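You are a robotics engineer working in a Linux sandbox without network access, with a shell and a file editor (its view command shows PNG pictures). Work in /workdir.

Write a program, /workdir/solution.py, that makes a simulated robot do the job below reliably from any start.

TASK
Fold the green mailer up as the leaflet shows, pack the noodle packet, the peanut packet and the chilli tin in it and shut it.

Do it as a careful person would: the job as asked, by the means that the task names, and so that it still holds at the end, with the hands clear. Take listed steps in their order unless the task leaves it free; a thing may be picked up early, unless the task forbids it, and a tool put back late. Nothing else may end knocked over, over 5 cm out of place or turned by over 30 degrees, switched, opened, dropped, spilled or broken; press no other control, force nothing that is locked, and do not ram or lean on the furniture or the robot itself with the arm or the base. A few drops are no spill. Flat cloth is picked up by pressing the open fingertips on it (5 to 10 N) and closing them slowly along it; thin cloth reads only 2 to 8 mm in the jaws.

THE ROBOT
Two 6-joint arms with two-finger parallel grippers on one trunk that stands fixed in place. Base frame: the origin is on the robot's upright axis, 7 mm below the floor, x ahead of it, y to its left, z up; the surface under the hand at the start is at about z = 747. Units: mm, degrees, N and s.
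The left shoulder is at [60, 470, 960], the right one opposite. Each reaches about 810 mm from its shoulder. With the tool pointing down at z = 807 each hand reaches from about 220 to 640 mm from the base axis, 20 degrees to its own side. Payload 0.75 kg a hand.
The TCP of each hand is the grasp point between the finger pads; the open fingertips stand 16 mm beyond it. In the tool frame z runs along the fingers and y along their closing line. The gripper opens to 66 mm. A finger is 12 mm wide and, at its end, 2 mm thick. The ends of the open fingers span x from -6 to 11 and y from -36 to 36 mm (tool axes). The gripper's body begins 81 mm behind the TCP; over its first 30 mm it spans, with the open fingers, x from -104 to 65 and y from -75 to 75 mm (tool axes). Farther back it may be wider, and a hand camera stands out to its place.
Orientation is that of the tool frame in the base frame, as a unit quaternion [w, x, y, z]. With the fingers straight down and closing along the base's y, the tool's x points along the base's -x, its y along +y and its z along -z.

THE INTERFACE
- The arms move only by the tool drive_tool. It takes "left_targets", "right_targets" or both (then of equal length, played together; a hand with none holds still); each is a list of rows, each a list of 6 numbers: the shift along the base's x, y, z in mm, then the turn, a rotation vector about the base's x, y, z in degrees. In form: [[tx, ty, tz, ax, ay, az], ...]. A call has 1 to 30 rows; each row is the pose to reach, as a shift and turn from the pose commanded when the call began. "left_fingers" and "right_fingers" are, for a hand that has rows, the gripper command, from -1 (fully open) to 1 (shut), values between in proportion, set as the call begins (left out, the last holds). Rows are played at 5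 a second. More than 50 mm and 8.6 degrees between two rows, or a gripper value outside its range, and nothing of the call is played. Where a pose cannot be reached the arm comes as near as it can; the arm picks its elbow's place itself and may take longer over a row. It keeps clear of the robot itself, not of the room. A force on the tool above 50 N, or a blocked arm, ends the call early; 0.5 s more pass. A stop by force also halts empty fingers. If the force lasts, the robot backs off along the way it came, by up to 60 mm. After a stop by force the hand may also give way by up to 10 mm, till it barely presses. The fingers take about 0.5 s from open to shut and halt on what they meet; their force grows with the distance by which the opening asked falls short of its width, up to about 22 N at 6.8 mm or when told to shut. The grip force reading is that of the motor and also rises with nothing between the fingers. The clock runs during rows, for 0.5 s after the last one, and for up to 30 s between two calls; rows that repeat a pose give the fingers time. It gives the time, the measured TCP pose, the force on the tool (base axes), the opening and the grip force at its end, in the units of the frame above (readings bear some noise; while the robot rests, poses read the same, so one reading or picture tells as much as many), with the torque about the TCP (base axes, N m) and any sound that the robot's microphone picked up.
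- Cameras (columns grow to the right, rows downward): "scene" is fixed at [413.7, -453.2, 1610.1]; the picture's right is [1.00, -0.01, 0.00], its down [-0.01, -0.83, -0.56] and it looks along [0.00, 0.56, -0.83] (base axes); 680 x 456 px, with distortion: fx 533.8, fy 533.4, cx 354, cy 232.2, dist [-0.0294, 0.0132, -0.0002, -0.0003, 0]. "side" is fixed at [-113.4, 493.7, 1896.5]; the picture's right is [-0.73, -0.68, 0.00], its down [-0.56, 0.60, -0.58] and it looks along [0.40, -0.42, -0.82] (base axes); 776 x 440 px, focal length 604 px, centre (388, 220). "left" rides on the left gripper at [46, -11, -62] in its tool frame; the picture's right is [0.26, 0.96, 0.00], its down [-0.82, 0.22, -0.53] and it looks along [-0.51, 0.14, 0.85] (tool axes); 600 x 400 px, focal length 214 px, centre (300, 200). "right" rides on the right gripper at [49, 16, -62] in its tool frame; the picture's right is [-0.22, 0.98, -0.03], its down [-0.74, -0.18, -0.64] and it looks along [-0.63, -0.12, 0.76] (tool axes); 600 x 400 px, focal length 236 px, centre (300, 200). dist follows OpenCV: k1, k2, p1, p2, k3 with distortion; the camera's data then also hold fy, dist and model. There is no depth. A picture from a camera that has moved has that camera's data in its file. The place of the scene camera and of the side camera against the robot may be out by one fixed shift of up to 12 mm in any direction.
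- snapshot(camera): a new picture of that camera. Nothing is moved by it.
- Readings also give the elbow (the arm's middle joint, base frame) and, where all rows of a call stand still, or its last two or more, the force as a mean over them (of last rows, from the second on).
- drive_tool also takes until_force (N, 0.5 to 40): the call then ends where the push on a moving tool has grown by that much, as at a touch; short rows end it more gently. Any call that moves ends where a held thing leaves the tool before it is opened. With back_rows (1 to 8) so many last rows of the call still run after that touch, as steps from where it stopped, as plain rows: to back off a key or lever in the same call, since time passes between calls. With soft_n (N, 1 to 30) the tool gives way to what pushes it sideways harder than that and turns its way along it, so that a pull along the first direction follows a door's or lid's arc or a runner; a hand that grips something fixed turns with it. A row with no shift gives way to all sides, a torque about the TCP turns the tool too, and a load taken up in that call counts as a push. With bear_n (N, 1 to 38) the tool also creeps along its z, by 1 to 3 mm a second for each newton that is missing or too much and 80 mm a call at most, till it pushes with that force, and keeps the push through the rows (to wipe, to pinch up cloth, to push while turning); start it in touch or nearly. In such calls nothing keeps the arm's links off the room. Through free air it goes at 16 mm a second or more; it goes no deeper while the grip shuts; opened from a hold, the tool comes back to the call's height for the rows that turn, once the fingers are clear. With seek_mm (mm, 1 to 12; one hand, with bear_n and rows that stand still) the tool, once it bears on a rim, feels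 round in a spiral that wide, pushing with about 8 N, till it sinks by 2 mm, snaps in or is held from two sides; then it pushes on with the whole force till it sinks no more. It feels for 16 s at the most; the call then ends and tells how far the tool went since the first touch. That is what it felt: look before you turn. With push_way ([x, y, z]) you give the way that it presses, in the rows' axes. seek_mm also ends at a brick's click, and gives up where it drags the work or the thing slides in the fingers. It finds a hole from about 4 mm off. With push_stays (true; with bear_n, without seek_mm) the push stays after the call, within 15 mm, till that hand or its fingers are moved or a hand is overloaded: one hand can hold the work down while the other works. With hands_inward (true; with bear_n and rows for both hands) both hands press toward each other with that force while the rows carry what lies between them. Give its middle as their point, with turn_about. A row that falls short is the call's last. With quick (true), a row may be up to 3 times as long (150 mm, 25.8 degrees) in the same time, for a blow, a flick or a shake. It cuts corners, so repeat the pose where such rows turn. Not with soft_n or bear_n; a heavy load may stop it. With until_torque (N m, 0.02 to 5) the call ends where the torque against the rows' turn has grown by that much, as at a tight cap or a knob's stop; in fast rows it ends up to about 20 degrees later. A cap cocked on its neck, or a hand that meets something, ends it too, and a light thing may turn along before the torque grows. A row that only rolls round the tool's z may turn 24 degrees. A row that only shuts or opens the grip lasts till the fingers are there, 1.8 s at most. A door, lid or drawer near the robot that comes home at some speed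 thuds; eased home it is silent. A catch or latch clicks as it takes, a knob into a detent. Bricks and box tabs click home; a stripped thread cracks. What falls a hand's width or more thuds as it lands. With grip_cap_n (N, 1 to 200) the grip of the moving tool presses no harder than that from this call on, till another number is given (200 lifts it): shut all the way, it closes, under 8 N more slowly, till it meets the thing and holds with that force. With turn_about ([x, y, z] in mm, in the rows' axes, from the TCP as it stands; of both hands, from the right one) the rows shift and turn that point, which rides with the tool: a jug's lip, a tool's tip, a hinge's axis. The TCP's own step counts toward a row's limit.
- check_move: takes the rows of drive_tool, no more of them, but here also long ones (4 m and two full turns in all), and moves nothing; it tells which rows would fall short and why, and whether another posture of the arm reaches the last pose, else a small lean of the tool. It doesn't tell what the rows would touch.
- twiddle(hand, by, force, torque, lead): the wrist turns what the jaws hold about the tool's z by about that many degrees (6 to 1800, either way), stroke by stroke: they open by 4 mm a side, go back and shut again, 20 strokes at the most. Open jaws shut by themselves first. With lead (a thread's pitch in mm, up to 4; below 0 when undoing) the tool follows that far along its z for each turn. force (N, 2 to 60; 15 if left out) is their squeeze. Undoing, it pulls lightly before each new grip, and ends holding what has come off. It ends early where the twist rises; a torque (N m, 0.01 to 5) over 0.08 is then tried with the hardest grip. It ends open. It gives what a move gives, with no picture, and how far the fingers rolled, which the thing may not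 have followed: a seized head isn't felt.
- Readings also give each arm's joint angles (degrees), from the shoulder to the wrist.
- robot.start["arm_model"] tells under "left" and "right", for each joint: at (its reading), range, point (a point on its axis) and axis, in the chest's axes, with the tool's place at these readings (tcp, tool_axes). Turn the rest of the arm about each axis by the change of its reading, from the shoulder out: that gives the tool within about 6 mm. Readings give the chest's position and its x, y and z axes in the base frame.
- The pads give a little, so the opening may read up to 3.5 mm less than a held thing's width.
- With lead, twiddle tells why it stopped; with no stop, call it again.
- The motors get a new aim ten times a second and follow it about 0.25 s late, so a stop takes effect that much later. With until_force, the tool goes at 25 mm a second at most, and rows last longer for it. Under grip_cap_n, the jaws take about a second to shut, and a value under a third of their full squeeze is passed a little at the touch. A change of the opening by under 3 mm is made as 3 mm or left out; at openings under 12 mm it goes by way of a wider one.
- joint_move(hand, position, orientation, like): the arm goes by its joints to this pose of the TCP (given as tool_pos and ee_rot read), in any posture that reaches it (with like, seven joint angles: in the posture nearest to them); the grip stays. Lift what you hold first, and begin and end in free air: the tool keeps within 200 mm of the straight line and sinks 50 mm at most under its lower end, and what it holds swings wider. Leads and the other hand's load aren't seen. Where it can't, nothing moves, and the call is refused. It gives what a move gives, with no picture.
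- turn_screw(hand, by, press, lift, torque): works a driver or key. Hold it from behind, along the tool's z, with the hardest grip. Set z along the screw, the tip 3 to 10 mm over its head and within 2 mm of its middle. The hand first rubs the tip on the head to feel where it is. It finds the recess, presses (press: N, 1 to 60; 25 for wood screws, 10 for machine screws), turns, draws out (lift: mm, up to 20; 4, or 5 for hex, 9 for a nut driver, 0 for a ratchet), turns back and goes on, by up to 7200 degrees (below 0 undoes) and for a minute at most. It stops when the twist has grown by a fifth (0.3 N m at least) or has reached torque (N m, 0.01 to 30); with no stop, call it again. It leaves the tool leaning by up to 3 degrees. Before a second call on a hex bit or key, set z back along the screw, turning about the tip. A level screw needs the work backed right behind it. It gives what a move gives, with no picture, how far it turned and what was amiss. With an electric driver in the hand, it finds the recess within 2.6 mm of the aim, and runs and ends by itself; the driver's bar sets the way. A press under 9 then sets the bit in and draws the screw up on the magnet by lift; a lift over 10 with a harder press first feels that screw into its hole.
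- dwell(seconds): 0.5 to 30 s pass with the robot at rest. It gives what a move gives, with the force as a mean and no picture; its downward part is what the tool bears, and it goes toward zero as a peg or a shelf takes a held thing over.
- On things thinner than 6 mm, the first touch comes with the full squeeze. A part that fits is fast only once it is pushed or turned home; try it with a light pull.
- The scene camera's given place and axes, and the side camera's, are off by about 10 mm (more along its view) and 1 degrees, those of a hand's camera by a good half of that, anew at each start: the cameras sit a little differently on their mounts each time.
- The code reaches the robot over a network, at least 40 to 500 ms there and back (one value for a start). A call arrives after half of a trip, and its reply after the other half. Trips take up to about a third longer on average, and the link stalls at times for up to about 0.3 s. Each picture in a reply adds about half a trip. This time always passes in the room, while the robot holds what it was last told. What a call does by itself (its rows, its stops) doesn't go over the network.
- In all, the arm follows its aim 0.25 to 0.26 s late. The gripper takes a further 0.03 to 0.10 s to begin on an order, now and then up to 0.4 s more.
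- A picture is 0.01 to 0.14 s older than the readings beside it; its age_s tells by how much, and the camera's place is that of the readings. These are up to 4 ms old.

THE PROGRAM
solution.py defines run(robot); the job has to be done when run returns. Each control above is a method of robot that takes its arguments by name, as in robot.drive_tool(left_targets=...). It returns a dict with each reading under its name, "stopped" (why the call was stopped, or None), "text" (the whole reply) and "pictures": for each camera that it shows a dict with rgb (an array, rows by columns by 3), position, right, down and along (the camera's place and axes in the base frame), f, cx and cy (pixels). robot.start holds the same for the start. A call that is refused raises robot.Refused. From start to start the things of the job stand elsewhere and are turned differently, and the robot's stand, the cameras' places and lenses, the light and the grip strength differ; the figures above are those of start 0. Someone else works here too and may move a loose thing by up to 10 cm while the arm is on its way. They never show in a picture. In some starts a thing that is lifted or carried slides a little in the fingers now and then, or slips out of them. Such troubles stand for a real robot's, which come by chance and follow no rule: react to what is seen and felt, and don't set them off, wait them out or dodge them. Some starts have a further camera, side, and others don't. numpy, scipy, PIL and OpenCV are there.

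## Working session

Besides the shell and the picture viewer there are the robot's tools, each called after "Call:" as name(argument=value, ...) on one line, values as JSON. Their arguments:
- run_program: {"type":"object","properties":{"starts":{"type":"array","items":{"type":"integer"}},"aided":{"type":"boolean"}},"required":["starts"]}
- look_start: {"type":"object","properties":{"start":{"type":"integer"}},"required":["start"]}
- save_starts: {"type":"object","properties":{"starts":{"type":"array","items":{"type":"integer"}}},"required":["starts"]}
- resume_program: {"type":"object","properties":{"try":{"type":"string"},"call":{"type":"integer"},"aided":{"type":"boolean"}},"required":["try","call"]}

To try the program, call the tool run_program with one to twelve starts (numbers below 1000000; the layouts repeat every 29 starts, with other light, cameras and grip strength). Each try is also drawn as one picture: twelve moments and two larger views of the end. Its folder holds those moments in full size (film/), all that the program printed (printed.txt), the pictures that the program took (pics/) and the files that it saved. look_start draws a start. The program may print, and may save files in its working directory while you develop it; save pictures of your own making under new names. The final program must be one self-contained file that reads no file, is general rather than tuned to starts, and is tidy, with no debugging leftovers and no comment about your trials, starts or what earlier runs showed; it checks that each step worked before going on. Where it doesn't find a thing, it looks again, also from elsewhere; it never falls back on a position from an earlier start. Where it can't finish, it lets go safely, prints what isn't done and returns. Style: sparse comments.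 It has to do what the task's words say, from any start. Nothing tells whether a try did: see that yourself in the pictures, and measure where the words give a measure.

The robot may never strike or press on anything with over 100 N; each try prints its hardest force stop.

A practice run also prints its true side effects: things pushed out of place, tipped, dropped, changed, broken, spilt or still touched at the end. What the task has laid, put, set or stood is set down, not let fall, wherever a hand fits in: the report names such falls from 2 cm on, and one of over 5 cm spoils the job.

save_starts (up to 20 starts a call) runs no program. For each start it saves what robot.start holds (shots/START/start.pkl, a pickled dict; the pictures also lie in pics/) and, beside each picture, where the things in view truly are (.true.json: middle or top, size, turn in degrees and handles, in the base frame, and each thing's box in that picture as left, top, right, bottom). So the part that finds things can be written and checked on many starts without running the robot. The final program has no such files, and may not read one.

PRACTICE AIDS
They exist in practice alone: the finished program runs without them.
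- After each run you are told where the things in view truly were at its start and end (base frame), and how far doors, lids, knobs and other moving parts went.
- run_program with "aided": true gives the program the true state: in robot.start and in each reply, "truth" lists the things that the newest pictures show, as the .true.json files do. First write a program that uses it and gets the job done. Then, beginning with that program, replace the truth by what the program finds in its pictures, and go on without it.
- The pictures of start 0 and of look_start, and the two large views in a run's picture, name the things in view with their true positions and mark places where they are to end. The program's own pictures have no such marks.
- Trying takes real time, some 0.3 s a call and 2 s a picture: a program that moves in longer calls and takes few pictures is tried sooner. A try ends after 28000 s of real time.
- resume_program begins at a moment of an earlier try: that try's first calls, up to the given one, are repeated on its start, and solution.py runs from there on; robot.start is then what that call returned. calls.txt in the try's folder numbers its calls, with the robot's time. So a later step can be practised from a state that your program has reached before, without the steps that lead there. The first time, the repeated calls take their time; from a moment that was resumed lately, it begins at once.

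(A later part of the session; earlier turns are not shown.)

```bash
cd /workdir && cat src/6_job.py
```

```text
# ---------------------------------------------------------------- the job

ROOM = 14


def apart(a, b):
    return norm((a - b) * [1, 1, 0, 2.5])


def placed(points, places):
    return points @ rot(Z, -places[..., 3]) + places[..., None, :3]


def sketches(tasks):
    """For each hand and its moves: the hand, a few poses and the jaws' opening."""
    return [(side, key_poses(moves), 54 if moves[0].width is None else moves[0].width) for side, moves in tasks]


class Job(Cell):
    """One hand always holds the mailer while the other folds."""

    holder = None
    force = 0
    push = np.zeros(6)
    keep_clear = []

    def act(self, side, move):
        """Plays one move, while a hand that presses the blank down leans against its push."""
        arm, other = self.arms[side], self.arms[OTHER[side]]
        poses, hold = [arm.aim()], other.aim()
        for pose in move.poses:
            pose = self.mailer.to_base(pose)
            poses += between(poses[-1], pose, min(move.step, 12 / max(0.1, unit(poses[-1].p - pose.p)[2])), 7)
        paths = {side: arm.follow(poses[1:])}
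        if self.holder == other.side and other.width > 25:
            shares = [(-0.5 * pose.push[:3] * [1, 1, 0], pose.p - hold.p) for pose in poses[1:]]
            paths[other.side] = [(other.q_aim, self.push + np.r_[f, np.cross(lever, f) * Z]) for f, lever in shares]
        self.play(paths, {} if move.width is None else {side: move.width}, move.cap)
        if arm.width < move.least:
            raise Stuck("the fingers lost their hold")
        if norm(arm.pose().p - poses[-1].p) > move.slack:
            raise Stuck(f"the {side} hand was held off its way")

    def give_way(self, side, points, sizes=0):
        """Parks an idle arm that is near the points."""
        middles, radii = self.arms[side].balls(self.arms[side].q)
        if self.holder != side and (np.min(norm(points[..., None, :] - middles) - radii, -1) - sizes).min() < 12:
            self.park(side)

    def approach(self, side, moves, later=()):
        """Goes to where the moves begin, with the wrist in the posture that suits them and what comes later."""
        arm = self.arms[side]
        (_, room), (q, ahead) = (arm.ease(*self.mailer.to_base(key_poses(k))[:2]) for k in (moves, [*moves, *later]))
        q = q[np.argmax(np.minimum(room, 12) + np.minimum(ahead, 22) / 2 - norm(q[:, 0] - arm.q) / 100)]
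        self.give_way(OTHER[side], *arm.balls(q))
        self.travel(side, q[0])

    def perform(self, side, moves, later=()):
        self.approach(side, moves, later)
        if not self.holder or not self.arms[self.holder].push.any():
            self.renew_hold()
            self.look()
        self.play_all(side, moves)

    def renew_hold(self):
        if self.holder:
            self.bear(self.holder, self.force)
            self.push = self.arms[self.holder].push

    def grip(self, side):
        """Where a hand is on the mailer, turned as it was told to."""
        return self.mailer.from_base(Pose(self.arms[side].pose().p, self.arms[side].aim().R))

    def shift(self, side, ways, width=None, down=0):
        """Moves a hand from where it is, without turning it."""
        p, R, _ = self.grip(side)
        self.act(side, Move([touch(p + way, R, 0, -k * Z) for way, k in zip(ways, np.resize(down, len(ways)))], width))

    def bear(self, side, force):
        """Presses a hand down in stages and short of the force stop, which counts the joints' friction in."""
        arm, now = self.arms[side], -self.arms[side].push[2]
        goal = min(force * 0.8 ** arm.overloads, now + 15, max(10, now + 39 - arm.felt))
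        self.shift(side, np.zeros((4, 3)), down=np.linspace(now, goal, 5)[1:])
        if now + 15 == goal < force:
            self.bear(side, force)

    def let_go(self, side):
        self.bear(side, 0)
        self.arms[side].overloads = 0
        if self.arms[side].pinches():
            self.act(side, release(side, self.grip(side)))
        else:
            self.shift(side, [16 * (Z - self.grip(side).R[:, 2])])
        if self.holder == side:
            self.holder = None

    def hold(self, side, moves, force):
        """Takes hold of the mailer, and only then frees the other hand."""
        def miss():
            return norm((self.grip(side).p - moves[-1].poses[-1].p) * [1, 1, 2])

        if moves and (self.holder != side or miss() > 10):
            if self.holder == side:
                self.let_go(side)
            self.perform(side, moves, [Move(tip_up(side, moves[-1].poses[-1]))] * (moves[-1].width == 0))
        elif self.holder == side and self.force == force:
            return
        self.bear(side, force)
        if self.holder == OTHER[side]:
            self.let_go(self.holder)
        self.holder, self.force, self.push = side, force, self.arms[side].push
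        self.look()
        if moves and miss() > 14:
            raise Stuck(f"the {side} hand has no good hold")

    def strain(self, places, side, keys, width, wrists=(0, 1)):
        """By place of the mailer, how much a hand lacks of room to its limits, to things and to the table's edge."""
        arm = self.arms[side]
        q, room = arm.ease(placed(keys.p, places), rot(Z, places[..., 3:]) @ keys.R)
        middles, radii = arm.balls(q[0], width)
        distances = [block.distance(middles) for block in self.blocks.values()]
        distances.append(PLATFORM.distance(arm.balls(q[0] - arm.offset, width)[0]))  # as the robot itself reckons
        gaps = [room.take(wrists, 0).max(0)] + [(distance - radii).min((-1, -2)) for distance in distances]
        over = np.where(middles[..., 2] < self.mailer["z"] + 10, self.overhang(middles), 0).max((-1, -2))
        return np.sum(np.clip([*(ROOM - np.array(gaps)), over], 0, None) ** 4, 0)

    def card_gap(self, places):
        edges = placed(self.mailer.local().cloud()[-len(EDGE_POINT) // 2::2], places)
        blocks = [*self.blocks.values(), self.blocks["board"]._replace(half=self.blocks["board"].half + 25 * Z)]
        gaps = [block.distance(edges) for block in blocks] + [norm(edges[..., :2] - p) - 65 for p in self.keep_clear]
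        return np.min(gaps, (0, -1))

    def hardship(self, places, tasks):
        over = self.overhang(placed(PANELS["base"].outline, places)).max(-1)
        own = np.sum(np.clip([over, 2 * (9 - self.card_gap(places))], 0, None) ** 4, 0)
        return np.sqrt(own + sum(self.strain(places, *task) for task in tasks)) / 10

    def least_hardship(self, tasks):
        return self.hardship(self.best_place(tasks), tasks)

    def best_place(self, tasks, later=()):
        """The place for the mailer that leaves the hands most room."""
        now = self.mailer.state[:4]

        def cost(places):
            total = self.hardship(places, tasks) + apart(places, now) / 150
            if self.pinched():
                p, R, _ = self.grip(self.holder)
                way, keys = np.linspace(now, places, 6)[1:], Pose(np.array([p, p - 45 * R[:, 2]]), np.array([R, R]))
                total += np.sqrt(self.strain(way, self.holder, keys, 9, [self.arms[self.holder].wrist()])).max(0) / 25
                total += 3 * (min(5, self.card_gap(now)) - self.card_gap(np.linspace(now, places, 8)[1:-1]).min(0)).clip(0)
            return total + sum(np.minimum(self.strain(places, *task) ** 0.25, 30) for task in later) / 6

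        return breed(cost, now, [80, 80, 0, 30], self.rng)

    def pushes(self):
        """Ways of a fingertip against the free edges that lie on the table, and where they take the mailer."""
        local = self.mailer.local()
        (R, t), card = local.frames(), local.cloud()
        points, tree = turned(R[EDGE_PANEL], EDGE_POINT) + t[EDGE_PANEL], cKDTree(card * [1, 1, 0.3])
        free = (points[:, 2] < 1) & (tree.query(points + 16 * EDGE_OUT)[0] > 14)
        for along in (-16, 16):
            free &= tree.query(points + along * EDGE_ALONG - 3 * EDGE_OUT)[0] < 6.5
        points, inward = points[free][::2], -EDGE_OUT[free][::2]
        middle = card.mean(0) * [1, 1, 0]
        spin = np.cross(points - middle, inward) / np.mean(norm(card[card[:, 2] < 1] - middle) ** 2)
        pace = 4 / norm(inward + np.cross(spin, points - middle))[:, None]
        places = [np.tile(self.mailer.state[:4], (len(points), 1))]
        for _ in range(30):
            shift = turned(rot(Z, places[-1][:, 3]), inward - np.cross(spin, middle))
            places.append(places[-1] + np.c_[shift, np.degrees(spin[:, 2])] * pace)
        return points, inward, np.stack(places, 1)

    def nudge(self, place):
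        """Pushes the mailer toward a place with the shut fingertips; False if no push brings it nearer."""
        points, inward, places = self.pushes()
        gaps = self.card_gap(places)
        cost = apart(places, place) + 3 * np.maximum.accumulate((np.minimum(gaps[:, :1], 6) - gaps).clip(0), 1)
        gauges = {side: self.gauge(side) for side in SIGN}
        for i, k in zip(*np.unravel_index(np.argsort(cost, None), cost.shape)):
            if cost[i, k] > cost[i, 0] * 0.95 - 1:
                return False
            stage, gap, up = np.array([(0, 15, 70), (0, 15, 0), *[(n, 4, 0) for n in (*range(0, k, 4), k, k)],
                                       (k, 15, 3), (k, 15, 70)]).T
            turns = rot(Z, places[i, stage, 3])
            way = turned(turns, points[i] - np.outer(gap, inward[i]) + np.outer(up, Z)) + places[i, stage, :3]
            for side in sorted(SIGN, key=lambda s: -SIGN[s] * (points[i, 1] - 60)):
                outward = atan2(*(way[0] - self.arms[side].chain.shoulder)[1::-1]) - self.mailer["yaw"]
                R = np.array([turns @ ori(outward, *angles) for angles in product((0, -20, 20, 36, -36), (0, 90, -90))])
                q, room = self.arms[side].ease(way, R)
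                for wrist, n in np.argwhere(room > 6):
                    if any(map(self.arms[side].digs, q[wrist, n, 1:], unit(np.diff(way[1:-3], axis=0)))):
                        continue
                    gap = gauges[side](q[wrist, n], 0)[1]
                    if gap[..., 3:].min() > 4 and gap[:3, :, 2].min() > 10 and self.overhang(way).max() < 0:
                        if gap[..., 1].min() < 100 or self.arms[OTHER[side]].pose().p[2] < place[2] + 150:
                            self.park(OTHER[side])
                        self.travel(side, q[wrist, n, 0])
                        forces = (1.5 * turns @ inward[i] - 3.5 * Z) * (up == 0)[:, None]
                        poses = [self.mailer.from_base(touch(*pose, 0, f)) for *pose, f in zip(way, R[n], forces)]
                        self.act(side, Move(poses[:1] * 3 + poses, 0, step=18))
                        self.mailer.state[:4] = places[i, k]
                        return True

    def carry(self, place, sides):
        """Slides the mailer to a place by the wall that a hand pinches; the other hand may ride along."""
        now = self.mailer.state[:4]
        way = np.array([now, *np.linspace(now, place, int(apart(place, now) / 14) + 2) + [0, 0, 4, 0], place])
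        grips = {side: touch(*self.grip(side)[:2], 0, -Z) for side in sides}
        paths = {side: self.arms[side].follow([Mailer(k).to_base(grip) for k in way]) for side, grip in grips.items()}
        if len(sides) == 1:
            self.give_way(OTHER[self.holder], placed(self.mailer.local().cloud(), way))
            self.give_way(OTHER[self.holder], *self.arms[self.holder].balls(np.array(paths[self.holder])[:, 0]))
        self.play(paths)
        self.mailer.state[:4] = place
        self.renew_hold()

    def pinched(self):
        return self.holder and self.arms[self.holder].pinches()

    def handles(self):
        """The hands and moves by which the mailer can be pinched as it is now."""
        mailer, lean = self.mailer, self.mailer["back"] + 0.4 * self.mailer["lid"]
        if mailer["back"] < 8 and mailer["right wing"] > 14:
            yield "right", pinch_wing(mailer["right wing"])
        for side in ("right", "left"):
            if mailer["back"] > 34 and mailer["lid"] < 20:
                yield side, pinch_wall(side) if mailer[side + " top"] > 70 else pinch_lid(side, lean, mailer[side + " wing"])

    def make_room(self, *tasks, later=(), both=False):
        """Moves the mailer to where the hands can do the tasks, and if possible the later ones too."""
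        tasks, later, now = sketches(tasks), sketches(later), self.mailer.state[:4]
        if self.hardship(now, tasks) < 4:
            return
        for side, moves in self.handles():
            if not self.pinched() and self.strain(now, side, key_poses(moves), 44) < 12 ** 4:
                if self.hardship(now, tasks) < self.least_hardship(tasks) + 3:
                    return
                self.hold(side, moves, 1)
        place = self.best_place(tasks, later)
        for count in range(0, 12, 3 if self.pinched() else 1):
            if self.hardship(now, tasks) < self.hardship(place, tasks) + 3 + count or apart(now, place) < 5 + count:
                return
            if self.pinched():
                self.carry(place, SIGN if both else [self.holder])
            else:
                if self.holder:
                    self.let_go(self.holder)
                if not self.nudge(place):
                    return
            self.look()

    def back_off(self, side):
        """Frees a hand after a mishap, and renews the other's hold."""
        with suppress(Stuck):
            self.shift(side, [-45 * self.grip(side).R[:, 2] + 10 * Z], 66)
        if self.holder == side:
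            self.holder = None
        with suppress(Stuck):
            self.renew_hold()

    def clear_hands(self):
        for side in sorted(SIGN, key=lambda s: s == self.holder):
            with suppress(Stuck):
                if self.arms[side].pose().p[2] < self.mailer["z"] + 150:
                    self.let_go(side)
            with suppress(Stuck):
                self.park(side)

    def review(self, side, *creases):
        """Looks at the creases with one hand drawn back or, if that is not enough, with both out of the way."""
        try:
            self.step_back(side)
            self.look(*creases)
        except Stuck:
            self.clear_hands()
            self.step_back(OTHER[side])
            self.look(*creases)

    def crease(self, fold, later=()):
        """Repeats a fold till its crease stays folded."""
        name, side, moves, hold, expected, enough = fold
        for _ in range(6):
            most = max(self.mailer[name], expected) + 8
            try:
                if self.holder != hold.side and hold.moves(self.mailer)[-1].width == 0:
                    self.make_room(hold.task(self.mailer))
                    self.hold(*hold.task(self.mailer), hold.force)
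                self.make_room(*fold.tasks(self.mailer), later=later)
                self.hold(*hold.task(self.mailer), hold.force)
                self.perform(side, moves(self.mailer))
                self.mailer[name] = expected
                self.mailer["lid"] *= name != "tuck"
            except Stuck as mishap:
                print(f"folding the {name}: {mishap}")
                self.back_off(side)
            self.review(side, name)
            self.mailer[name] = min(self.mailer[name], most)
            if (self.mailer[name] - enough) * (expected - enough) >= 0:
                return
        raise Stuck(f"the {name} does not stay folded")

    def creases(self, folds, ahead=()):
        for i, fold in enumerate(folds):
            mailer, later = Mailer(self.mailer.state), []
            for before, coming in zip([*folds, *ahead][i:i + 3], [*folds, *ahead][i + 1:]):
                mailer[before.name] = before.expected
                later += coming.tasks(mailer)
            self.crease(fold, later)

    def raise_back(self):
        def strain(fold):
            return self.strain(self.mailer.state[:4], *sketches(fold.tasks(self.mailer))[1])

        self.make_room(*PRISES[0].tasks(self.mailer), later=WALLS[0].tasks(self.mailer))
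        prising = min(PRISES, key=lambda fold: max(strain(fold), (ROOM + 2) ** 4))
        self.creases([prising] + WALLS[:2], WALLS[2:] + EARS)

    def play_all(self, side, moves):
        for move in moves:
            self.act(side, move)

    def scoop(self, side, later):
        """Gets a finger under a flat side while the holding hand tips the mailer."""
        beside, under = under_side(side)
        self.perform(side, [beside], later)
        tipped = tip_up(self.holder, self.grip(self.holder))
        self.act(self.holder, Move(tipped))
        try:
            self.act(side, under)
        finally:
            self.act(self.holder, Move(tipped[::-1]))
            self.renew_hold()
        self.mailer[side + " outer"] = 28
        self.look(side + " outer")
        if self.mailer[side + " outer"] < 12:
            raise Stuck("the side does not lie on the finger")

    def roll_side(self, side):
        """Rolls a side wall over the ears and pinches it shut."""
        mailer, other = self.mailer, OTHER[side]
        bent = mailer[side + " top"] + mailer[side + " inner"] > 50
        lift = raise_bent_side(side) if bent else under_side(side) + raise_side(side)
        finish = finish_roll(side) + seat_tabs(side)
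        if self.holder == other and side == "left" and (self.grip(other).p[0] < 5.5 or abs(mailer["back"] - 86) > 4):
            self.let_go(other)
            self.look()
        if side == "left" or self.holder != other:
            hold = HOLD_EAR if side == "left" else HOLD_LEFT
            self.hold(*hold.task(mailer), hold.force)
        tipping = (other, [Move(tip_up(other, self.grip(other)), 9)])
        ahead = finish
        if self.least_hardship(sketches([(side, lift + finish), tipping])) > 10:
            # The mailer can come nearer to this arm only once the side is off the table.
            ahead = [Move([Pose(pose.p + 90 * SIGN[side] * V, pose.R) for pose in move.poses]) for move in finish]
        self.make_room((side, lift + ahead), tipping)
        if bent:
            self.perform(side, lift, ahead)
        else:
            self.scoop(side, lift + ahead)
            self.play_all(side, raise_side(side))
        mailer.fold(side, {"outer": 90, "top": 67, "inner": 12, "back ear": 90, "front ear": 90})
        self.make_room((side, finish), (other, [Move([self.grip(other)], 9)]), both=True)
        self.play_all(side, finish_roll(side))
        for _ in range(7):
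            if self.arms[side].width > 11:
                self.play_all(side, squeeze_side(side))
        if self.arms[side].width > 12:
            raise Stuck("the wall does not close")
        mailer.fold(side, {"top": 81, "inner": 99})
        mailer["back"] = mailer["front"] = 86 if side == "left" else 89

    def seat(self, side):
        for move in seat_tabs(side):
            if self.clicks < 2:
                self.act(side, move)
        self.bear(side, 0)
        self.shift(side, [0 * Z] * 2, 26)
        self.look()
        if self.clicks < 2:
            self.play_all(side, press_top(side))
        if self.clicks < 2:
            raise Stuck("the tabs did not click")
        self.play_all(side, regrip(side))

    def lock(self, side):
        self.clicks = 0
        for _ in range(4):
            try:
                if side == FLAT_WING.side and FLAT_WING.enough < self.mailer[FLAT_WING.name] < 40:
                    self.crease(FLAT_WING)
                self.roll_side(side)
                self.seat(side)
                self.hold(side, None, 12)
            except Stuck as mishap:
                print(f"locking the {side} side: {mishap}")
                self.back_off(side)
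            if self.clicks >= 2:
                return
            self.mailer.fold(side, {part: 0.61 * max(0, self.mailer[f"{side} {part}"] - 15) for part in ("outer", "top", "inner")})
            self.clear_hands()
            self.review(side, side + " outer", side + " top", side + " inner", side + " wing")
        raise Stuck(f"the {side} side does not lock")

    def best_grasp(self, good, block):
        """The grasp with room for arm and fingers that leans most nearly as the hand will in the mailer."""
        arm, gauge, berth = self.arms["left"], self.gauge("left"), BERTHS[good.name]
        ease, last = np.array([9, 20, 7, 9, 2.5]), arm.postures(*self.mailer.to_base(berth)[:2])

        def grasp(turn, lean, tilt, along, across):
            frame = block.R @ rot(Z, turn)
            offset = np.stack([along, across, np.abs(tilt) / 6 - 2], -1)
            return Pose(block.middle + turned(frame, offset), frame @ rot(X, tilt) @ ori(0, lean, 0))

        def cost(x):
            p, R, _ = pose = grasp(*x.T)
            q, room = arm.ease(np.stack([p, p + 75 * Z, poised(pose)], 1), np.stack([R] * 3, 1))
            lack = np.c_[10 - room.max(0), 6 - gauge(q[0], 2 * block.half[1] + 14)[1][..., 1:].min((1, 2))]
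            off = np.c_[((x[:, 0] + 90) % 180 - 90) * (good is not TIN), x[:, 1:] - level[1:]]
            swing = norm(q[room.argmax(0), range(len(x)), :1] - last).min(1)
            return norm(lack.clip(0) / 2.5) ** 2 + norm(off / ease) ** 2 + swing / 150

        level = np.array([0, -np.degrees(np.arcsin(berth.R[2, 0])), 0, 0, 0])
        spread = np.r_[60, ease[1:]] if good is TIN else ease
        found = np.array([breed(cost, level + [turn, 0, 0, 0, 0], spread, self.rng) for turn in (0, 180)])
        return grasp(*found[cost(found).argmin()])

    def fetch(self, good):
        """Takes a good, after a last look from just above it, and sets it down in the mailer."""
        arm, planned = self.arms["left"], self.blocks.pop(good.name)
        grasp, width = self.best_grasp(good, planned), 2 * planned.half[1]
        self.approach("left", pick_up(self.mailer.from_base(grasp), width))
        self.spot(self.view("left"), good, planned.middle, norm(planned.half) + 16, 0.42)
        seen = self.blocks.pop(good.name, None)
        if not seen or norm(seen.middle - planned.middle) > 14 or abs(seen.R[:, 0] @ planned.R[:, 1]) > sin(9):
            raise Stuck("it is no longer where it was")
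        grasp = Pose(grasp.p + seen.middle - planned.middle, grasp.R)
        self.play_all("left", pick_up(self.mailer.from_base(grasp), width))
        held, arm.carried = arm.width, np.array([(TIP[0] + k * (planned.half[0] - 20), 0, TIP[2], 26) for k in (-1, 1)])
        try:
            self.perform("left", set_down(BERTHS[good.name], held))
        except Stuck:
            if abs(arm.width - held) < 4:
                put_back = set_down(self.mailer.from_base(grasp), held)
                self.approach("left", put_back)
                self.play_all("left", put_back)
            raise
        finally:
            arm.carried = arm.carried[:0]

    def stow(self, goods):
        """Gets the first of the goods into the mailer, also after it was moved or has slipped."""
        good = goods[0]
        for attempt in range(6):
            self.shift("left", [0 * Z], 66)
            self.seek([good], goods)
            self.look()
            if attempt and self.mailer.holds(self.blocks[good.name].middle):
                return self.blocks.pop(good.name)
            try:
                return self.fetch(good)
            except Stuck as mishap:
                print(f"packing the {good.name}: {mishap}")
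                self.shift("left", [0 * Z, 0 * Z, 60 * Z], max(self.arms["left"].width + 10, 30))
        raise Stuck(f"the {good.name} does not get into the mailer")

    def pack(self):
        self.keep_clear = [self.blocks[good.name].middle[:2] for good in GOODS]
        with suppress(Stuck):
            self.make_room(*[("left", set_down(berth)) for berth in BERTHS.values()], HOLD_RIGHT.task(self.mailer))
        self.keep_clear = []
        self.let_go("right")
        self.park("right")
        for k in range(len(GOODS)):
            self.stow(GOODS[k:])

    def tucked_in(self):
        return self.mailer.local().holds(on_tuck(self.mailer["lid"], self.mailer["tuck"], [-6, 0, 45])[0])

    def shut(self):
        """Shuts the lid till it is felt to be level with the rim and seen to stay down."""
        mailer = self.mailer
        for _ in range(4):
            level = False
            for _ in range(2):
                if not self.tucked_in() and (mailer["lid"] > 13 or mailer["tuck"] < 45):
                    self.crease(FLAPS[1]._replace(hold=HOLD_RIM if mailer["lid"] > 20 else HOLD_LEFT))
            try:
                self.make_room(("right", shut_lid(0, 59)), HOLD_RIM.task(mailer))
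                self.hold(*HOLD_RIM.task(mailer), HOLD_RIM.force)
                self.perform("right", press_lid() if self.tucked_in() else shut_lid(mailer["lid"], mailer["tuck"]))
                level = abs(self.grip("right").p[2] - WALL) < 7
                mailer["lid"] = mailer["tuck"] = 90
                self.let_go("left")
                self.shift("right", [10 * Z, 100 * Z])
            except Stuck as mishap:
                print(f"shutting the lid: {mishap}")
                self.back_off("right")
            self.review("right", "lid", "tuck")
            if level and mailer["lid"] > 76 and self.tucked_in():
                return
        raise Stuck("the lid does not stay shut")

    def steps(self):
        return [("finding the things", self.calibrate),
                ("raising the back wall", self.raise_back),
                ("raising the front wall", lambda: self.creases(WALLS[2:], EARS)),
                ("folding the ears in", lambda: self.creases(EARS)),
                ("locking the left side", lambda: self.lock("left")),
                ("locking the right side", lambda: self.lock("right")),
                ("packing the goods", self.pack),
                ("folding the lid's flaps", lambda: self.creases(FLAPS)),
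                ("shutting the lid", self.shut)]


def run(robot):
    job = Job(robot)
    steps = job.steps()
    try:
        while steps:
            steps[0][1]()
            steps.pop(0)
    except Stuck as reason:
        print(f"Stopped: {reason}. Not done: {', '.join(name for name, _ in steps)}.")
    if job.mailer:
        job.clear_hands()
```

```bash
cd /workdir && cat src/5_cell.py; cat src/9* 2>/dev/null | head -120; ls src tools dev
```

```text
# ---------------------------------------------------------------- looking and getting about

def key_poses(moves):
    """A few poses that stand for the moves, as arrays."""
    kept = moves[0].poses[:1]
    for move in moves:
        for pose in move.poses:
            if norm(pose.p - kept[-1].p) + 2 * norm(logm(pose.R.T @ kept[-1].R)) > (4 if pose is move.poses[-1] else 24):
                kept += between(kept[-1], pose, 60, 16)
    return Pose(np.array([pose.p for pose in kept]), np.array([pose.R for pose in kept]))


class Cell(Body):
    """The robot with what it has seen on the table."""

    def __init__(self, robot):
        super().__init__(robot)
        self.cameras = {name: Camera(self.arms.get(name)) for name in robot.start["pictures"]}
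        self.first = {name: View(self.cameras[name], data) for name, data in robot.start["pictures"].items()}
        self.fixed = [name for name in self.cameras if name not in self.arms]
        self.mailer = None
        self.table = None
        self.blocks = {"platform": PLATFORM, "mast": MAST}
        self.sightings = {}
        self.margin = 45
        self.rng = np.random.default_rng(0)

    def snapshot(self, name):
        return self.robot.snapshot(camera=name)["pictures"][name]

    def view(self, name):
        view = View(self.cameras[name], self.snapshot(name))
        for arm in self.arms.values():
            if arm.side != name:
                view.hide(*arm.balls(arm.q))
        return view

    def gauge(self, side):
        """A function of postures that gives the arm's balls and their gaps to table, other arm, card and things."""
        arm, other, card = self.arms[side], self.arms[OTHER[side]], self.mailer.cloud()
        raised, (others, sizes) = cKDTree(card[card[:, 2] > self.mailer["z"] + 6]), other.balls(other.q)

        def gaps(q, width=None):
            middles, radii = arm.balls(q, width)
            distances = [np.minimum(middles[..., 2] - self.mailer["z"] - CLUTTER, -SPACE.distance(middles)),
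                         (cdist(middles.reshape(-1, 3), others) - sizes).min(1).reshape(middles.shape[:-1]),
                         raised.query(middles, distance_upper_bound=120)[0].clip(0, 120) - CARD]
            return middles, np.stack(distances + [b.distance(middles) for b in self.blocks.values()], -1) - radii[:, None]
        return gaps

    def waypoint(self, arm, ends):
        """A random posture: one of the ends drawn back, or a scattered mix of both."""
        if self.rng.random() < 0.4:
            q = ends[self.rng.integers(2)]
            p, R, _ = arm.tip_at(q)
            away = self.rng.random(3) ** 2 @ [250 * Z, -120 * R[:, 2], 150 * SIGN[arm.side] * Y]
            q = min(arm.postures(p + away, R), key=lambda near: norm(near - q))
        else:
            shares = self.rng.uniform(-0.5, 1.5, 2).clip(0, 1).repeat(3)
            q = ends[0] + shares * (ends[1] - ends[0]) + self.rng.normal(size=6) * self.rng.uniform(3, 35)
        q = q.clip(arm.chain.low + 8, arm.chain.high - 8)
        x, y, z = arm.chain.fk(q)[0]
        return q if 120 < x < 720 and abs(y) < 580 and z < 1200 and q[2] < 160 else self.waypoint(arm, ends)

    def route(self, side, goal, direct=True):
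        """Postures that lead to the goal clear of everything; near either end its own gaps are enough."""
        arm, gaps = self.arms[side], self.gauge(side)
        ends = [gaps(q) for q in (arm.q, goal)]

        def advance(a, b):
            q = np.linspace(a, b, int(np.abs(b - a) @ [0.5, 0.5, 0.4, 0.2, 0.2, 0.1]) + 3)
            middles, gap = gaps(q)
            need = np.min([g - 4 + 0.2 * norm(middles - m)[..., None] for m, g in ends], 0)
            free = (gap >= np.minimum(need, self.margin)).all((1, 2))
            return b if free.all() else q[int(0.7 * free.argmin())]

        def shortened(path):
            if len(path) == 1:
                return []
            k = next(k for k in range(len(path) - 1, 0, -1) if k == 1 or advance(path[0], path[k]) is path[k])
            return [path[k]] + shortened(path[k:])

        if direct and advance(arm.q, goal) is goal:
            return [goal]
        trees, found = ([[arm.q]], [[goal]]), []
        for i in range(600):
            target, paths = self.waypoint(arm, (arm.q, goal)), {}
            for k in (i % 2, 1 - i % 2):
                paths[k] = min(trees[k], key=lambda path: norm(path[-1] - target))
                reached, target = target, advance(paths[k][-1], target)
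                if norm(target - paths[k][-1]) > 3:
                    trees[k].append(paths[k] + [target])
            if reached is target:
                path = paths[0] + [target] + paths[1][::-1]
                found.append(shortened(path) if direct else path[1:2] + shortened(path[1:]))
            if found and i > 40:
                return min(found, key=lambda path: np.sum(norm(np.diff([arm.q] + path, axis=0)) + 40))
        raise Stuck(f"the {side} arm has no free way")

    def travel(self, side, goal, tries=3):
        arm = self.arms[side]
        try:
            stops = self.route(side, goal, tries == 3)
            while stops:
                tips = arm.chain.fk(np.linspace(arm.q_aim, stops[0], 9))[0]
                if norm(tips - np.linspace(tips[0], tips[-1], 9)).max() > 130 or tips[:, 2].min() < tips[::8, 2].min() - 25:
                    stops.insert(0, (arm.q_aim + stops[0]) / 2)
                else:
                    self.swing(side, stops.pop(0))
        except Stuck:
            if tries == 1:
                raise
            self.travel(side, goal, tries - 1)

    def park(self, side):
        q = self.arms[side].postures(np.array([340, 440 * SIGN[side], 960]), ori(0, 0, 0))
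        q = q[np.abs(q[:, 3]).argmin()]
        if norm(q - self.arms[side].q) > 5:
            self.travel(side, q)

    def viewpoints(self, side, target, heights, slant, aside=(14, 14), count=900):
        """Free postures in which a hand's camera has the target in the part of its picture beside the fingers."""
        arm, view = self.arms[side], self.first[side]
        tip = arm.tip_at(view.q)
        at = target + np.c_[self.rng.uniform(-slant, slant, (count, 2)), np.ones(count)] * self.rng.uniform(*heights, (count, 1))
        along = unit(target - at)
        right = unit(np.cross(self.rng.normal(size=(count, 3)), along))
        R = np.stack([right, np.cross(along, right), along], 2) @ rot(X, -self.rng.uniform(*aside, count)) @ view.R.T @ tip.R
        q, room = arm.ease((at + R @ tip.R.T @ (tip.p - view.p))[:, None], R[:, None])
        q = q[(room > 12) & (R[:, 2, 2] < -0.35) & (np.abs(q[..., 0, 0]) < 95), 0]
        middles, gaps = self.gauge(side)(q)
        p, R = arm.chain.fk(q)[:2]
        lens = (p + R @ arm.lens)[:, None]
        behind_arm = np.sum(unit(middles[:, -9:] - lens) * unit(target - lens), 2).max(1) > cos(55)
        return q[(gaps.min((1, 2)) > self.margin) & ~behind_arm]

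    def telling_postures(self, side, count):
        """The postures whose pictures of the blank tell most about an arm's joint offsets."""
        arm, view = self.arms[side], self.first[side]
        middle = self.mailer.to_base(touch((50, 20 * SIGN[side], 0), np.eye(3))).p
        postures = self.viewpoints(side, middle, (140, 300), 0.8)
        p, R, points, axes = arm.chain.fk(postures + arm.offset)
        lens, own = (p + R @ arm.lens)[:, None], np.swapaxes(R, 1, 2)
        blank = np.broadcast_to(self.mailer.twists()[:4], (len(p), 4, 6))
        T = np.concatenate([twist(axes, points), slide(own), twist(own, lens), blank], 1)
        blur = (norm(lens - middle)[..., None] / 220) ** 1.5
        J = np.concatenate([T[..., :3] / 0.003, (T[..., 3:] + np.cross(T[..., :3], lens)) / blur], 2)
        gains, known, chosen = J @ np.swapaxes(J, 1, 2), np.diag(np.r_[view.camera.spread, 9, 9, 9, 2] ** -2.0), []
        for _ in range(min(count, len(p))):
            worth = np.linalg.slogdet(known + gains)[1]
            worth[chosen] = -np.inf
            chosen.append(worth.argmax())
            known = known + gains[chosen[-1]]
        return list(postures[chosen])

    def first_sight(self, views):
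        """Finds the blank, the leaflet and the board, and corrects the cameras roughly."""
        fixed = [view for view in views if not view.camera.arm]
        self.mailer = find_blank(fixed, TABLE) or find_blank(views, TABLE) or self.mailer
        if not self.mailer:
            raise Stuck("the mailer is not in sight")
        frames = self.mailer.frames()
        for view in views:
            def cover(offset):
                view.camera.fix[:6] = offset
                view.place()
                return view.cover(*frames)
            if view.camera.arm:
                cover(climb(cover, view.camera.fix[:6].copy(), [0, 0, 0, 4, 4, 4], 3))
        self.adjust(views, (20, 12, 8, 5, 3, 3))

    def adjust(self, views, reaches):
        spread = np.r_[30, 30, 8, 5, np.zeros(len(STATE) - 4)]
        agree = fit(views, self.mailer, spread, reaches, self.cameras.values())[0]
        wide = [view for view in views if view.p[2] > self.mailer["z"] + 300]
        for name, find in (("leaflet", find_leaflet), ("board", find_board)):
            block = find(wide, self.mailer["z"] - CARD / 2)
            if block:
                self.blocks[name] = block
        return agree

    def calibrate(self):
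        """Learns the errors of arms and cameras from pictures of the flat blank."""
        views = list(self.first.values())
        self.first_sight(views)
        self.park("left")
        for _ in range(3):
            for side in ("right", "left"):
                arm, postures = self.arms[side], self.telling_postures(side, 8)
                while postures:
                    postures.sort(key=lambda q: norm(q - arm.q))
                    self.travel(side, postures.pop(0))
                    views.append(self.view(side))
                self.park(side)
            before = self.mailer.cloud()
            last = self.look()
            if norm(self.mailer.cloud() - before).max() < 4:
                break
            views = last
        if np.median(self.adjust(views + last, (30, 20, 12, 8, 5, 3, 3))) < 60 or not {"leaflet", "board"} <= set(self.blocks):
            raise Stuck("the cameras do not show the table well enough")
        self.seek(GOODS, GOODS)
        self.survey()

    def survey(self):
        """Notes how near the table surely comes, from the board on it and the blank, which may jut over its edge."""
        board, y = self.blocks["board"], np.arange(-900, 901, 30)
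        corners = oblong(*2 * board.half[:2]) @ board.R[:2, :2].T + board.middle[:2]
        lying = np.vstack([self.mailer.cloud()[:, :2] + (30, 0), corners - (10, 0)])
        self.table = y, (lying[:, :1] + 0.1 * np.abs(lying[:, 1:] - y)).min(0)
        self.margin = 22

    def overhang(self, points):
        return np.interp(points[..., 1], *self.table) - points[..., 0]

    def step_back(self, side):
        """Takes a hand to where it sees the mailer well and hides little of it."""
        arm, middle = self.arms[side], self.mailer.state[:3] + 50 * Z
        postures = self.viewpoints(side, middle, (220, 320), 1.1)
        balls, cost = arm.balls(postures)[0] - middle, norm(postures - arm.q)
        for name in self.fixed:
            cost += 2 * (220 - norm(np.cross(balls, unit(self.first[name].p - middle))).min(1)).clip(0)
        self.travel(side, postures[cost.argmin()]) if len(postures) else self.park(side)

    def look(self, *creases):
        """Finds the mailer again, and measures the named creases and the walls that still spring."""
        high = [side for side, arm in self.arms.items() if arm.pose().p[2] > self.mailer["z"] + 150]
        views = [self.view(name) for name in self.fixed + high]
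        seen, share, doubt = locate(views, self.mailer, creases)
        if doubt > 1 or share < 0.75:
            views += [self.view(side) for side in SIGN if side not in high]
            seen, share, _ = locate(views, self.mailer, creases)
        for enough in (0.72, 0.62, 0.55):
            if share < enough:
                seen, share = max((seen, share), locate(views, self.mailer, creases, self.rng)[:2], key=lambda k: k[1])
        if share < 0.5:
            raise Stuck("the mailer does not look as it should")
        self.mailer.state[:] = seen.state
        return views

    def spot(self, view, good, middle, reach, least):
        """Looks for a good on table, board and the mailer's floor; where it was before, half the likeness will do."""
        grid = np.insert(level_grid(middle[:2] - reach, middle[:2] + reach, 2), 2, self.mailer["z"] - CARD / 2, 2)
        grid[..., 2] += THICK + BOARD * (self.blocks["board"].distance(grid) < 0) + CARD * self.mailer.holds(grid)
        block, score = find_good(view, good, grid, 2)
        before = self.sightings.get(good.name)
        if score > (least / 2 if before and norm(before.middle - block.middle) < 6 else least):
            self.blocks[good.name] = self.sightings[good.name] = block

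    def seek(self, needed, goods):
        """Looks for the goods with the left hand's camera, from above the board and on toward the mailer."""
        for good in goods:
            self.blocks.pop(good.name, None)
        board = self.blocks["board"]
        ends = board.half[:2].max() * board.R[:, board.half[:2].argmax()] / 2
        targets = [board.middle + k for k in (0, ends, -ends, (self.mailer.state[:3] - board.middle) / 2)]
        targets = [self.sightings.get(goods[0].name, board).middle, *targets, self.mailer.state[:3]]
        for slant, target in product((0.45, 0.9), targets):
            postures = self.viewpoints("left", target, (210, 290), slant, (0, 18))[:25]
            if len(postures):
                self.travel("left", postures[norm(postures - self.arms["left"].q).argmin()])
                view = self.view("left")
                for good in goods:
                    self.spot(view, good, target, 280, 0.8)
            if all(good.name in self.blocks for good in needed):
                return
        raise Stuck(f"the {next(good.name for good in needed if good.name not in self.blocks)} is not in sight")
dev:
__pycache__
exp.py
fold.py
geo.py
kin.py
lab.py
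lib0.py
motion.py
prog.py
shut_ok.py
steps.py
t.py
tail.py
vis.py

src:
1_arms.py
2_model.py
3_sight.py
4_moves.py
5_cell.py
6_job.py

tools:
board.py
build.py
bundle0.py
calib1.py
calib2.py
call.py
dry.py
ed.py
first.py
grip.py
layouts.py
leaf0.py
log.py
lookbench.py
looks.py
low.py
map.py
mock.py
montage.py
prise.py
prisef.py
raw.py
rect.py
rollseq.py
sag.py
seat.py
series.py
spot.py
st.py
stiff.py
stiff2.py
sweep.py
tab.py
tops.py
views.py
wallbench.py
walls.py
zoom.py
```

```bash
cd /workdir && ls runs | tail -14; cat tools/log.py; cat tools/rollseq.py
```

```text
155_start20
156_start18
157_start12
157_start13
157_start16
157_start18
157_start2
157_start20
157_start23
157_start25
157_start26
157_start27
157_start28
157_start8
"""tools/log.py RUN [from] [to] [level]: level 0 = headings, prints and crease looks; 1 = + lines with truth news; 2 = all"""
import sys,glob,re
a=sys.argv[1:]+[None]*3
for d in sorted(glob.glob(f'/workdir/runs/{a[0]}' + ('' if '_' in a[0] else '_*'))):
    lo,hi,lv=int(a[1] or 0),int(a[2] or 9999),int(a[3] or 0);n=0;out=[]
    for l in open(d+'/log.txt'):
        m=re.match(r'#(\d+) \d+s +(.*)',l)
        if m:n=int(m[1]);l=m[2]
        l=l.strip()
        if not lo<=n<=hi:continue
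        e=re.search(r'err\((.*?)\)',l);bad=e and max(abs(float(x)) for x in e[1].split(','))>2
        if lv==0:
            if l.startswith('look'):
                k=re.findall(r'\S+:\S+/\S+',l)
                if k or bad:out.append(f"#{n} "+' '.join(k+[e[0]]*bool(bad)))
            elif l.startswith(('PRINT','!','RES')) or not m and not l.startswith(('scene','side','left','right')):out.append(f'#{n} '+l[:130])
        elif lv==2 or '=' in l or bad or l[0].isupper() or l[0]=='!' or ':' in l or not m:
            out.append(f'{n} '+re.sub(r' (d|err)\(-?[01],-?[01],-?[01],-?[01]\)','',l)[:170])
    print(d.split('/')[-1],(' | ' if lv==0 else '\n').join(out))
import sys,glob,re
for r in sys.argv[1:]:
  for d in sorted(glob.glob(f'/workdir/runs/{r}'+('' if '_' in r else '_*'))):
    A={};o={4:[],5:[]};step=0;done={}
    for l in open(d+'/log.txt'):
        m=re.search(r'STEP (\d)',l)
        if m:step=int(m[1])
        new=dict(re.findall(r' (\w+)=(-?\d+)(?=\s)',l))
        for k,v in new.items():A[k]=int(v)
        if step not in(4,5) or done.get(step):continue
        S='L' if step==4 else 'R'
        if (S+'top' in new or S+'inner' in new) and A.get(S+'top',0)>30:o[step].append(f"{A.get(S+'top')}/{A.get(S+'inner',0)}")
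        if re.search('! click',l):o[step].append('CL');done[step]=1
        if 'PRINT' in l and o[step]:o[step].append('FAIL');done[step]=1
    for k in o:
        if o[k]:print(d.split('/')[-1],'LR'[k-4],' '.join(o[k]))
```

```bash
cd /workdir && python3 tools/rollseq.py 157; cat dev/tail.py
```

```text
157_start12 L 55/13 80/13 91/13 91/43 91/58 91/70 72/109 74/106 77/103 79/101 CL
157_start12 R 64/13 82/13 99/13 99/36 99/53 99/60 91/73 75/106 77/103 80/101 CL
157_start16 L 64/12 64/8 79/14 82/24 84/29 87/54 87/65 89/75 70/110 73/107 77/104 80/101 CL
157_start16 R 68/12 84/12 98/12 98/32 98/39 98/51 98/61 90/74 92/71 74/106 78/103 CL
157_start18 L 60/12 60/9 78/13 81/32 83/49 89/52 89/65 89/76 69/111 74/106 79/101 CL
157_start18 R 67/11 83/11 99/11 99/37 99/53 99/63 92/70 66/114 75/106 77/103 80/101 CL
157_start2 L 58/10 81/10 96/13 99/34 99/52 99/60 99/64 90/74 82/85 86/79 79/90 71/102 77/91 70/106 76/94 69/108 69/111 69/99 53/63 FAIL
157_start2 R 61/13 83/13 99/9 99/30 99/36 99/52 99/60 93/70 83/84 70/103 77/92 69/110 FAIL
157_start20 L 61/13 80/13 91/13 98/33 98/38 98/55 91/72 88/78 88/75 70/110 80/100 CL
157_start20 R 64/13 81/13 96/10 99/32 99/53 99/63 86/80 70/110 80/101 CL
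157_start23 L 34/33 32/30 34/63 34/77 34/86 34/106 34/119 37/126 37/129 55/124 59/120 55/114 32/74 FAIL
157_start25 L 62/12 70/24 75/34 75/56 75/68 75/81 75/91 75/98 69/111 73/108 69/108 43/64 FAIL
157_start26 L 58/13 83/13 97/10 97/27 99/40 99/53 99/61 99/64 92/71 87/78 81/87 72/100 78/92 71/102 77/93 69/110 74/106 77/103 77/101 91/88 CL
157_start26 R 63/13 83/13 99/10 99/32 99/40 99/54 99/60 94/68 85/81 77/93 77/90 69/107 76/94 71/109 77/103 77/101 79/101 87/92 CL
157_start27 L 60/13 81/13 93/16 96/30 99/38 99/54 99/62 87/78 85/81 69/111 71/109 74/106 76/104 76/102 87/92 CL
157_start27 R 66/11 84/11 99/11 99/35 99/52 99/61 90/74 75/105 78/103 CL
157_start28 L 65/14 65/10 82/10 88/22 FAIL
157_start28 R 61/13 81/13 99/9 99/37 99/53 99/62 92/70 71/109 78/103 80/103 CL
import glob as _glob, pickle as _pickle, time as _time, traceback as _tb, sys as _sys
np.set_printoptions(precision=0, suppress=True, linewidth=200)
_NAMES = {'front wall': 'front', 'back wall': 'back', 'lid': 'lid', 'tuck flap': 'tuck'}
for _a in SIGN:
    for _k, _v in {'outer wall': 'outer', 'wall top': 'top', 'inner wall': 'inner', 'front ear': 'front ear', 'back ear': 'back ear', 'lid wing': 'wing'}.items():
        _NAMES[_a + ' ' + _k] = _a + ' ' + _v
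_short = lambda k: k.replace('left ', 'L').replace('right ', 'R').replace('front ear', 'fe').replace('back ear', 'be')
_i = lambda v: ','.join('%.0f' % x for x in np.ravel(v)).replace('-0,', '0,')
_log = open('log.txt', 'w', buffering=1)
_print = print
def print(*a):
    _print(str(a[0])[:150]); _log.write('PRINT ' + str(a[0]) + '\n')
def _pack(o):
    if isinstance(o, Block): return ('Block', tuple(o))
    if isinstance(o, Pose): return ('Pose', tuple(o))
    if isinstance(o, Mailer): return ('Mailer', o.state.copy())
    if isinstance(o, dict): return ('dict', {k: _pack(v) for k, v in o.items()})
    return ('', _pickle.loads(_pickle.dumps(o)))
def _unpack(t):
    k, v = t
    return Block(*v) if k == 'Block' else Pose(*v) if k == 'Pose' else Mailer(v) if k == 'Mailer' else {a: _unpack(b) for a, b in v.items()} if k == 'dict' else v
class Dev(Job):
    n0 = 0; t = 0; M = None; bias = np.zeros(4)
    def __init__(s, robot):
        s.A = {}; s.shown = {}; s.things = {}; s.saved = []
        super().__init__(robot); s.truth(robot.start)
    def n(s): return s.robot._n - 1 + s.n0
    def truth(s, r):
        s.t = r.get('time_s', s.t)
        for t in r.get('truth') or []:
            if t['name'] == 'green mailer': s.M = np.r_[t['centre'], (t['yaw'] + 270) % 360 - 180, t['tilt']]
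            elif t['name'][13:] in _NAMES and 'now' in t: s.A[_NAMES[t['name'][13:]]] = t['now']
            elif 'mailer' not in t['name']: s.things[t['name'][:6]] = np.r_[t['centre'], t.get('yaw', 0), t.get('tilt', 0)]
    def news(s):
        o = ''
        for k, v in [('M', s.M), *s.A.items(), *[t for t in s.things.items() if len(t[0]) < 7 and (s.M is None or norm(t[1][:2] - s.M[:2]) > 60 or len(s.arms['left'].carried))]]:
            if v is not None and np.abs(v - s.shown.get(k, 0)).max() >= 2: s.shown[k] = v; o += f' {_short(k)}={_i(v)}'
        return o
    def say(s, text):
        _log.write(f'#{s.n()} {s.t:.0f}s {text}{s.news()}\n')
        if s.mailer and text[0] not in '!?':
            with open('spots.pkl', 'ab') as f: _pickle.dump((s.n(), s.dump()), f)
    def peek(s):
        for c in s.cameras: s.view(c)
        s.say('PEEK ' + ' '.join(f'{_short(k)}:{s.A[k]:.0f}' for k in ('front', 'back', 'left top', 'right top') if k in s.A))
    def take(s, r):
        s.truth(r); super().take(r)
        if r.get('heard') or r.get('stopped'): s.say(f"! {r.get('heard') or ''} {r.get('stopped') or ''}")
        odd = [l for l in r['text'].split('\n') if not re.match(r'(left_|right_|head pan|time_s|chest|truth|heard|stops so far|\w+ joints allow|$)', l)]
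        if odd and not r.get('stopped'): s.say('? ' + ' / '.join(odd)[:400])
        return r
    def snapshot(s, name):
        r = s.robot.snapshot(camera=name); s.truth(r); v = r['pictures'][name]
        if globals().get('KEEP', 1):
            d = dict(r['pictures'][name]); d['rgb'] = cv2.imencode('.png', np.asarray(d['rgb'], np.uint8))[1]
            with open('views.pkl', 'ab') as f:
                _pickle.dump(dict(n=s.n(), name=name, data=d, q={h: a.q for h, a in s.arms.items()}, w={h: a.width for h, a in s.arms.items()}, fix={k: c.fix.copy() for k, c in s.cameras.items()}, cast=s.cameras[name].cast,
                                  state=s.mailer and s.mailer.state.copy(), M=s.M, A=dict(s.A), things=dict(s.things)), f)
        return v
    def hand(s, h):
        a = s.arms[h]; p = s.mailer.from_base(a.pose()).p; R = rot(Z, -s.mailer['yaw'])
        return f"{h[0]}({_i(p)}) e({_i(p - s.mailer.from_base(a.aim()).p)}) L({_i(R @ a.load())}) w{a.width:.0f}" + (f" F{a.felt:.0f}" if a.felt > 30 else "")
    def res(s, k=""):
        s.view("scene"); s.say(f"RES {k} " + " ".join("%.1f" % s.A.get(n, 0) for n in ("front", "back", "left outer", "left top", "left inner")))
    def play(s, *a, **k):
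        if _sys.exc_info()[0] is s.robot.Refused: s.n0 -= 1; s.say('! refused')
        return super().play(*a, **k)
    def act(s, side, move):
        try: return super().act(side, move)
        finally: s.say('  ' + s.hand(side))
    def travel(s, side, goal, *a, **k):
        n = s.n(); super().travel(side, goal, *a, **k); s.say(f'  go{s.n() - n} ' + s.hand(side))
    def look(s, *c, **k):
        b = s.mailer.state[:4].copy(); r = super().look(*c, **k); m = s.mailer.state[:4]
        s.say(f"look ({_i(m)}) d({_i(m - b)})" + (f" err({_i(m - s.M[:4] - s.bias)})" if s.M is not None else '') + ''.join(f" {_short(k)}:{s.mailer[k]:.0f}/{s.A.get(k, np.nan):.0f}" for k in c + tuple(k for k in ('front', 'back') if k not in c and abs(s.mailer[k] - s.A.get(k, np.nan)) > 2.5))); return r
    def crease(s, fold, *a, **k): s.say(f'CREASE {fold.name}'); return super().crease(fold, *a, **k)
    def best_place(s, *a, **k):
        r = super().best_place(*a, **k); r is None or s.say(f'PLACE ({_i(r)})'); return r
    def spot(s, view, good, *a):
        global find_good
        f = find_good; got = []; find_good = lambda *k: got.append(f(*k)) or got[0]
        try: super().spot(view, good, *a)
        finally: find_good = f
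        b, score = got[0]; t = s.things.get(good.name[:6])
        s.say(f"spot {good.name[:6]} ({_i(b.middle)}) {score:.2f}" + ('' if t is None else f" err({_i(b.middle - t[:3] - s.bias[:3])},{(atan2(b.R[1, 0], b.R[0, 0]) - t[3] + 90) % 180 - 90:.0f})"))
    def calibrate(s):
        super().calibrate()
        if s.M is not None: s.bias = s.mailer.state[:4] - s.M[:4]
        s.say('CAL bias ' + ' '.join('%.1f' % x for x in s.bias) + ''.join(f"\n   {k} " + ' '.join('%.1f' % x for x in c.fix[0 if c.arm else 6:]) for k, c in s.cameras.items()))
    def dump(s):
        own = {k: _pack(v) for k, v in s.__dict__.items() if k not in ('robot', 'arms', 'cameras', 'saved', 'n0', 'first')}
        return own, {h: {k: _pack(v) for k, v in a.__dict__.items() if k not in ('chain', 'offset')} for h, a in s.arms.items()}, {k: {a: _pack(b) for a, b in c.__dict__.items() if a != 'arm'} for k, c in s.cameras.items()}
    def load(s, d):
        s.__dict__.update({k: _unpack(v) for k, v in d[0].items()})
        for h, a in s.arms.items(): a.__dict__.update({k: _unpack(v) for k, v in d[1][h].items()})
        for k, c in s.cameras.items():
            c.fix[:] = d[2][k]['fix'][1]; c.__dict__.update({a: _unpack(b) for a, b in d[2][k].items() if a != 'fix'})
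        for v in s.first.values(): v.place()
def run(robot):
    t0 = _time.time(); marks = {}; first = 0; resume = globals().get('RESUME')
    if resume:
        best = 1e9
        for d in _glob.glob(f'/workdir/runs/{resume[0]}{"" if "_" in resume[0] else "_*"}'):
            with open(d + '/spots.pkl', 'rb') as f:
                while f.peek(1):
                    k = _pickle.load(f)
                    e = sum(norm(k[1][1][h]['q'][1] - np.array(robot.start[h + '_joint angles'])[JOINTS]) + abs(k[1][1][h]['width'][1] - robot.start[h + '_width']) / 5 for h in SIGN) + abs(k[1][0]['t'][1] - robot.start['time_s']) / 10
                    if e <= best: best, folder, spot = e, d, k
        start, marks = _pickle.load(open(folder + '/marks.pkl', 'rb'))
        now, robot.start, first = robot.start, start, resume[1]
        marks[first] = spot; _log.write(f'#{spot[0]} 0s RESUMED {folder[14:]} off {best:.1f}\n')
    job = Dev(robot)
    if resume:
        job.load(marks[first][1]); job.n0 = marks[first][0] - job.n()
        if not isinstance(job.table, tuple): job.table = (np.array([-900, 900]), np.full(2, job.table[:, 0].min() - 5))
        if 'push' not in job.__dict__ and job.holder: job.push = job.arms[job.holder].push
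        marks = {k: v for k, v in marks.items() if k <= first}
    try:
        for i, (name, step) in list(enumerate(job.steps()))[first:globals().get('LAST', 99) + 1]:
            marks[i] = job.n(), job.dump(); _pickle.dump((robot.start, marks), open('marks.pkl', 'wb'))
            job.say(f'STEP {i} {name}'); globals().get('TRY', lambda j: step())(job)
            if 'TRY' in globals(): break
        marks[i + 1] = job.n(), job.dump(); _pickle.dump((robot.start, marks), open('marks.pkl', 'wb'))
    except Stuck as e: print(f'STUCK step {i}: {e}')
    except Exception: _log.write(_tb.format_exc()); _print(_tb.format_exc()[-500:])
    if 'LAST' not in globals() and 'TRY' not in globals():
        try: job.clear_hands()
        except Exception: _log.write(_tb.format_exc())
    print(f"marks {' '.join(f'{k}:{v[0]}' for k, v in marks.items())} sim {job.t:.0f} real {_time.time() - t0:.0f}")
```

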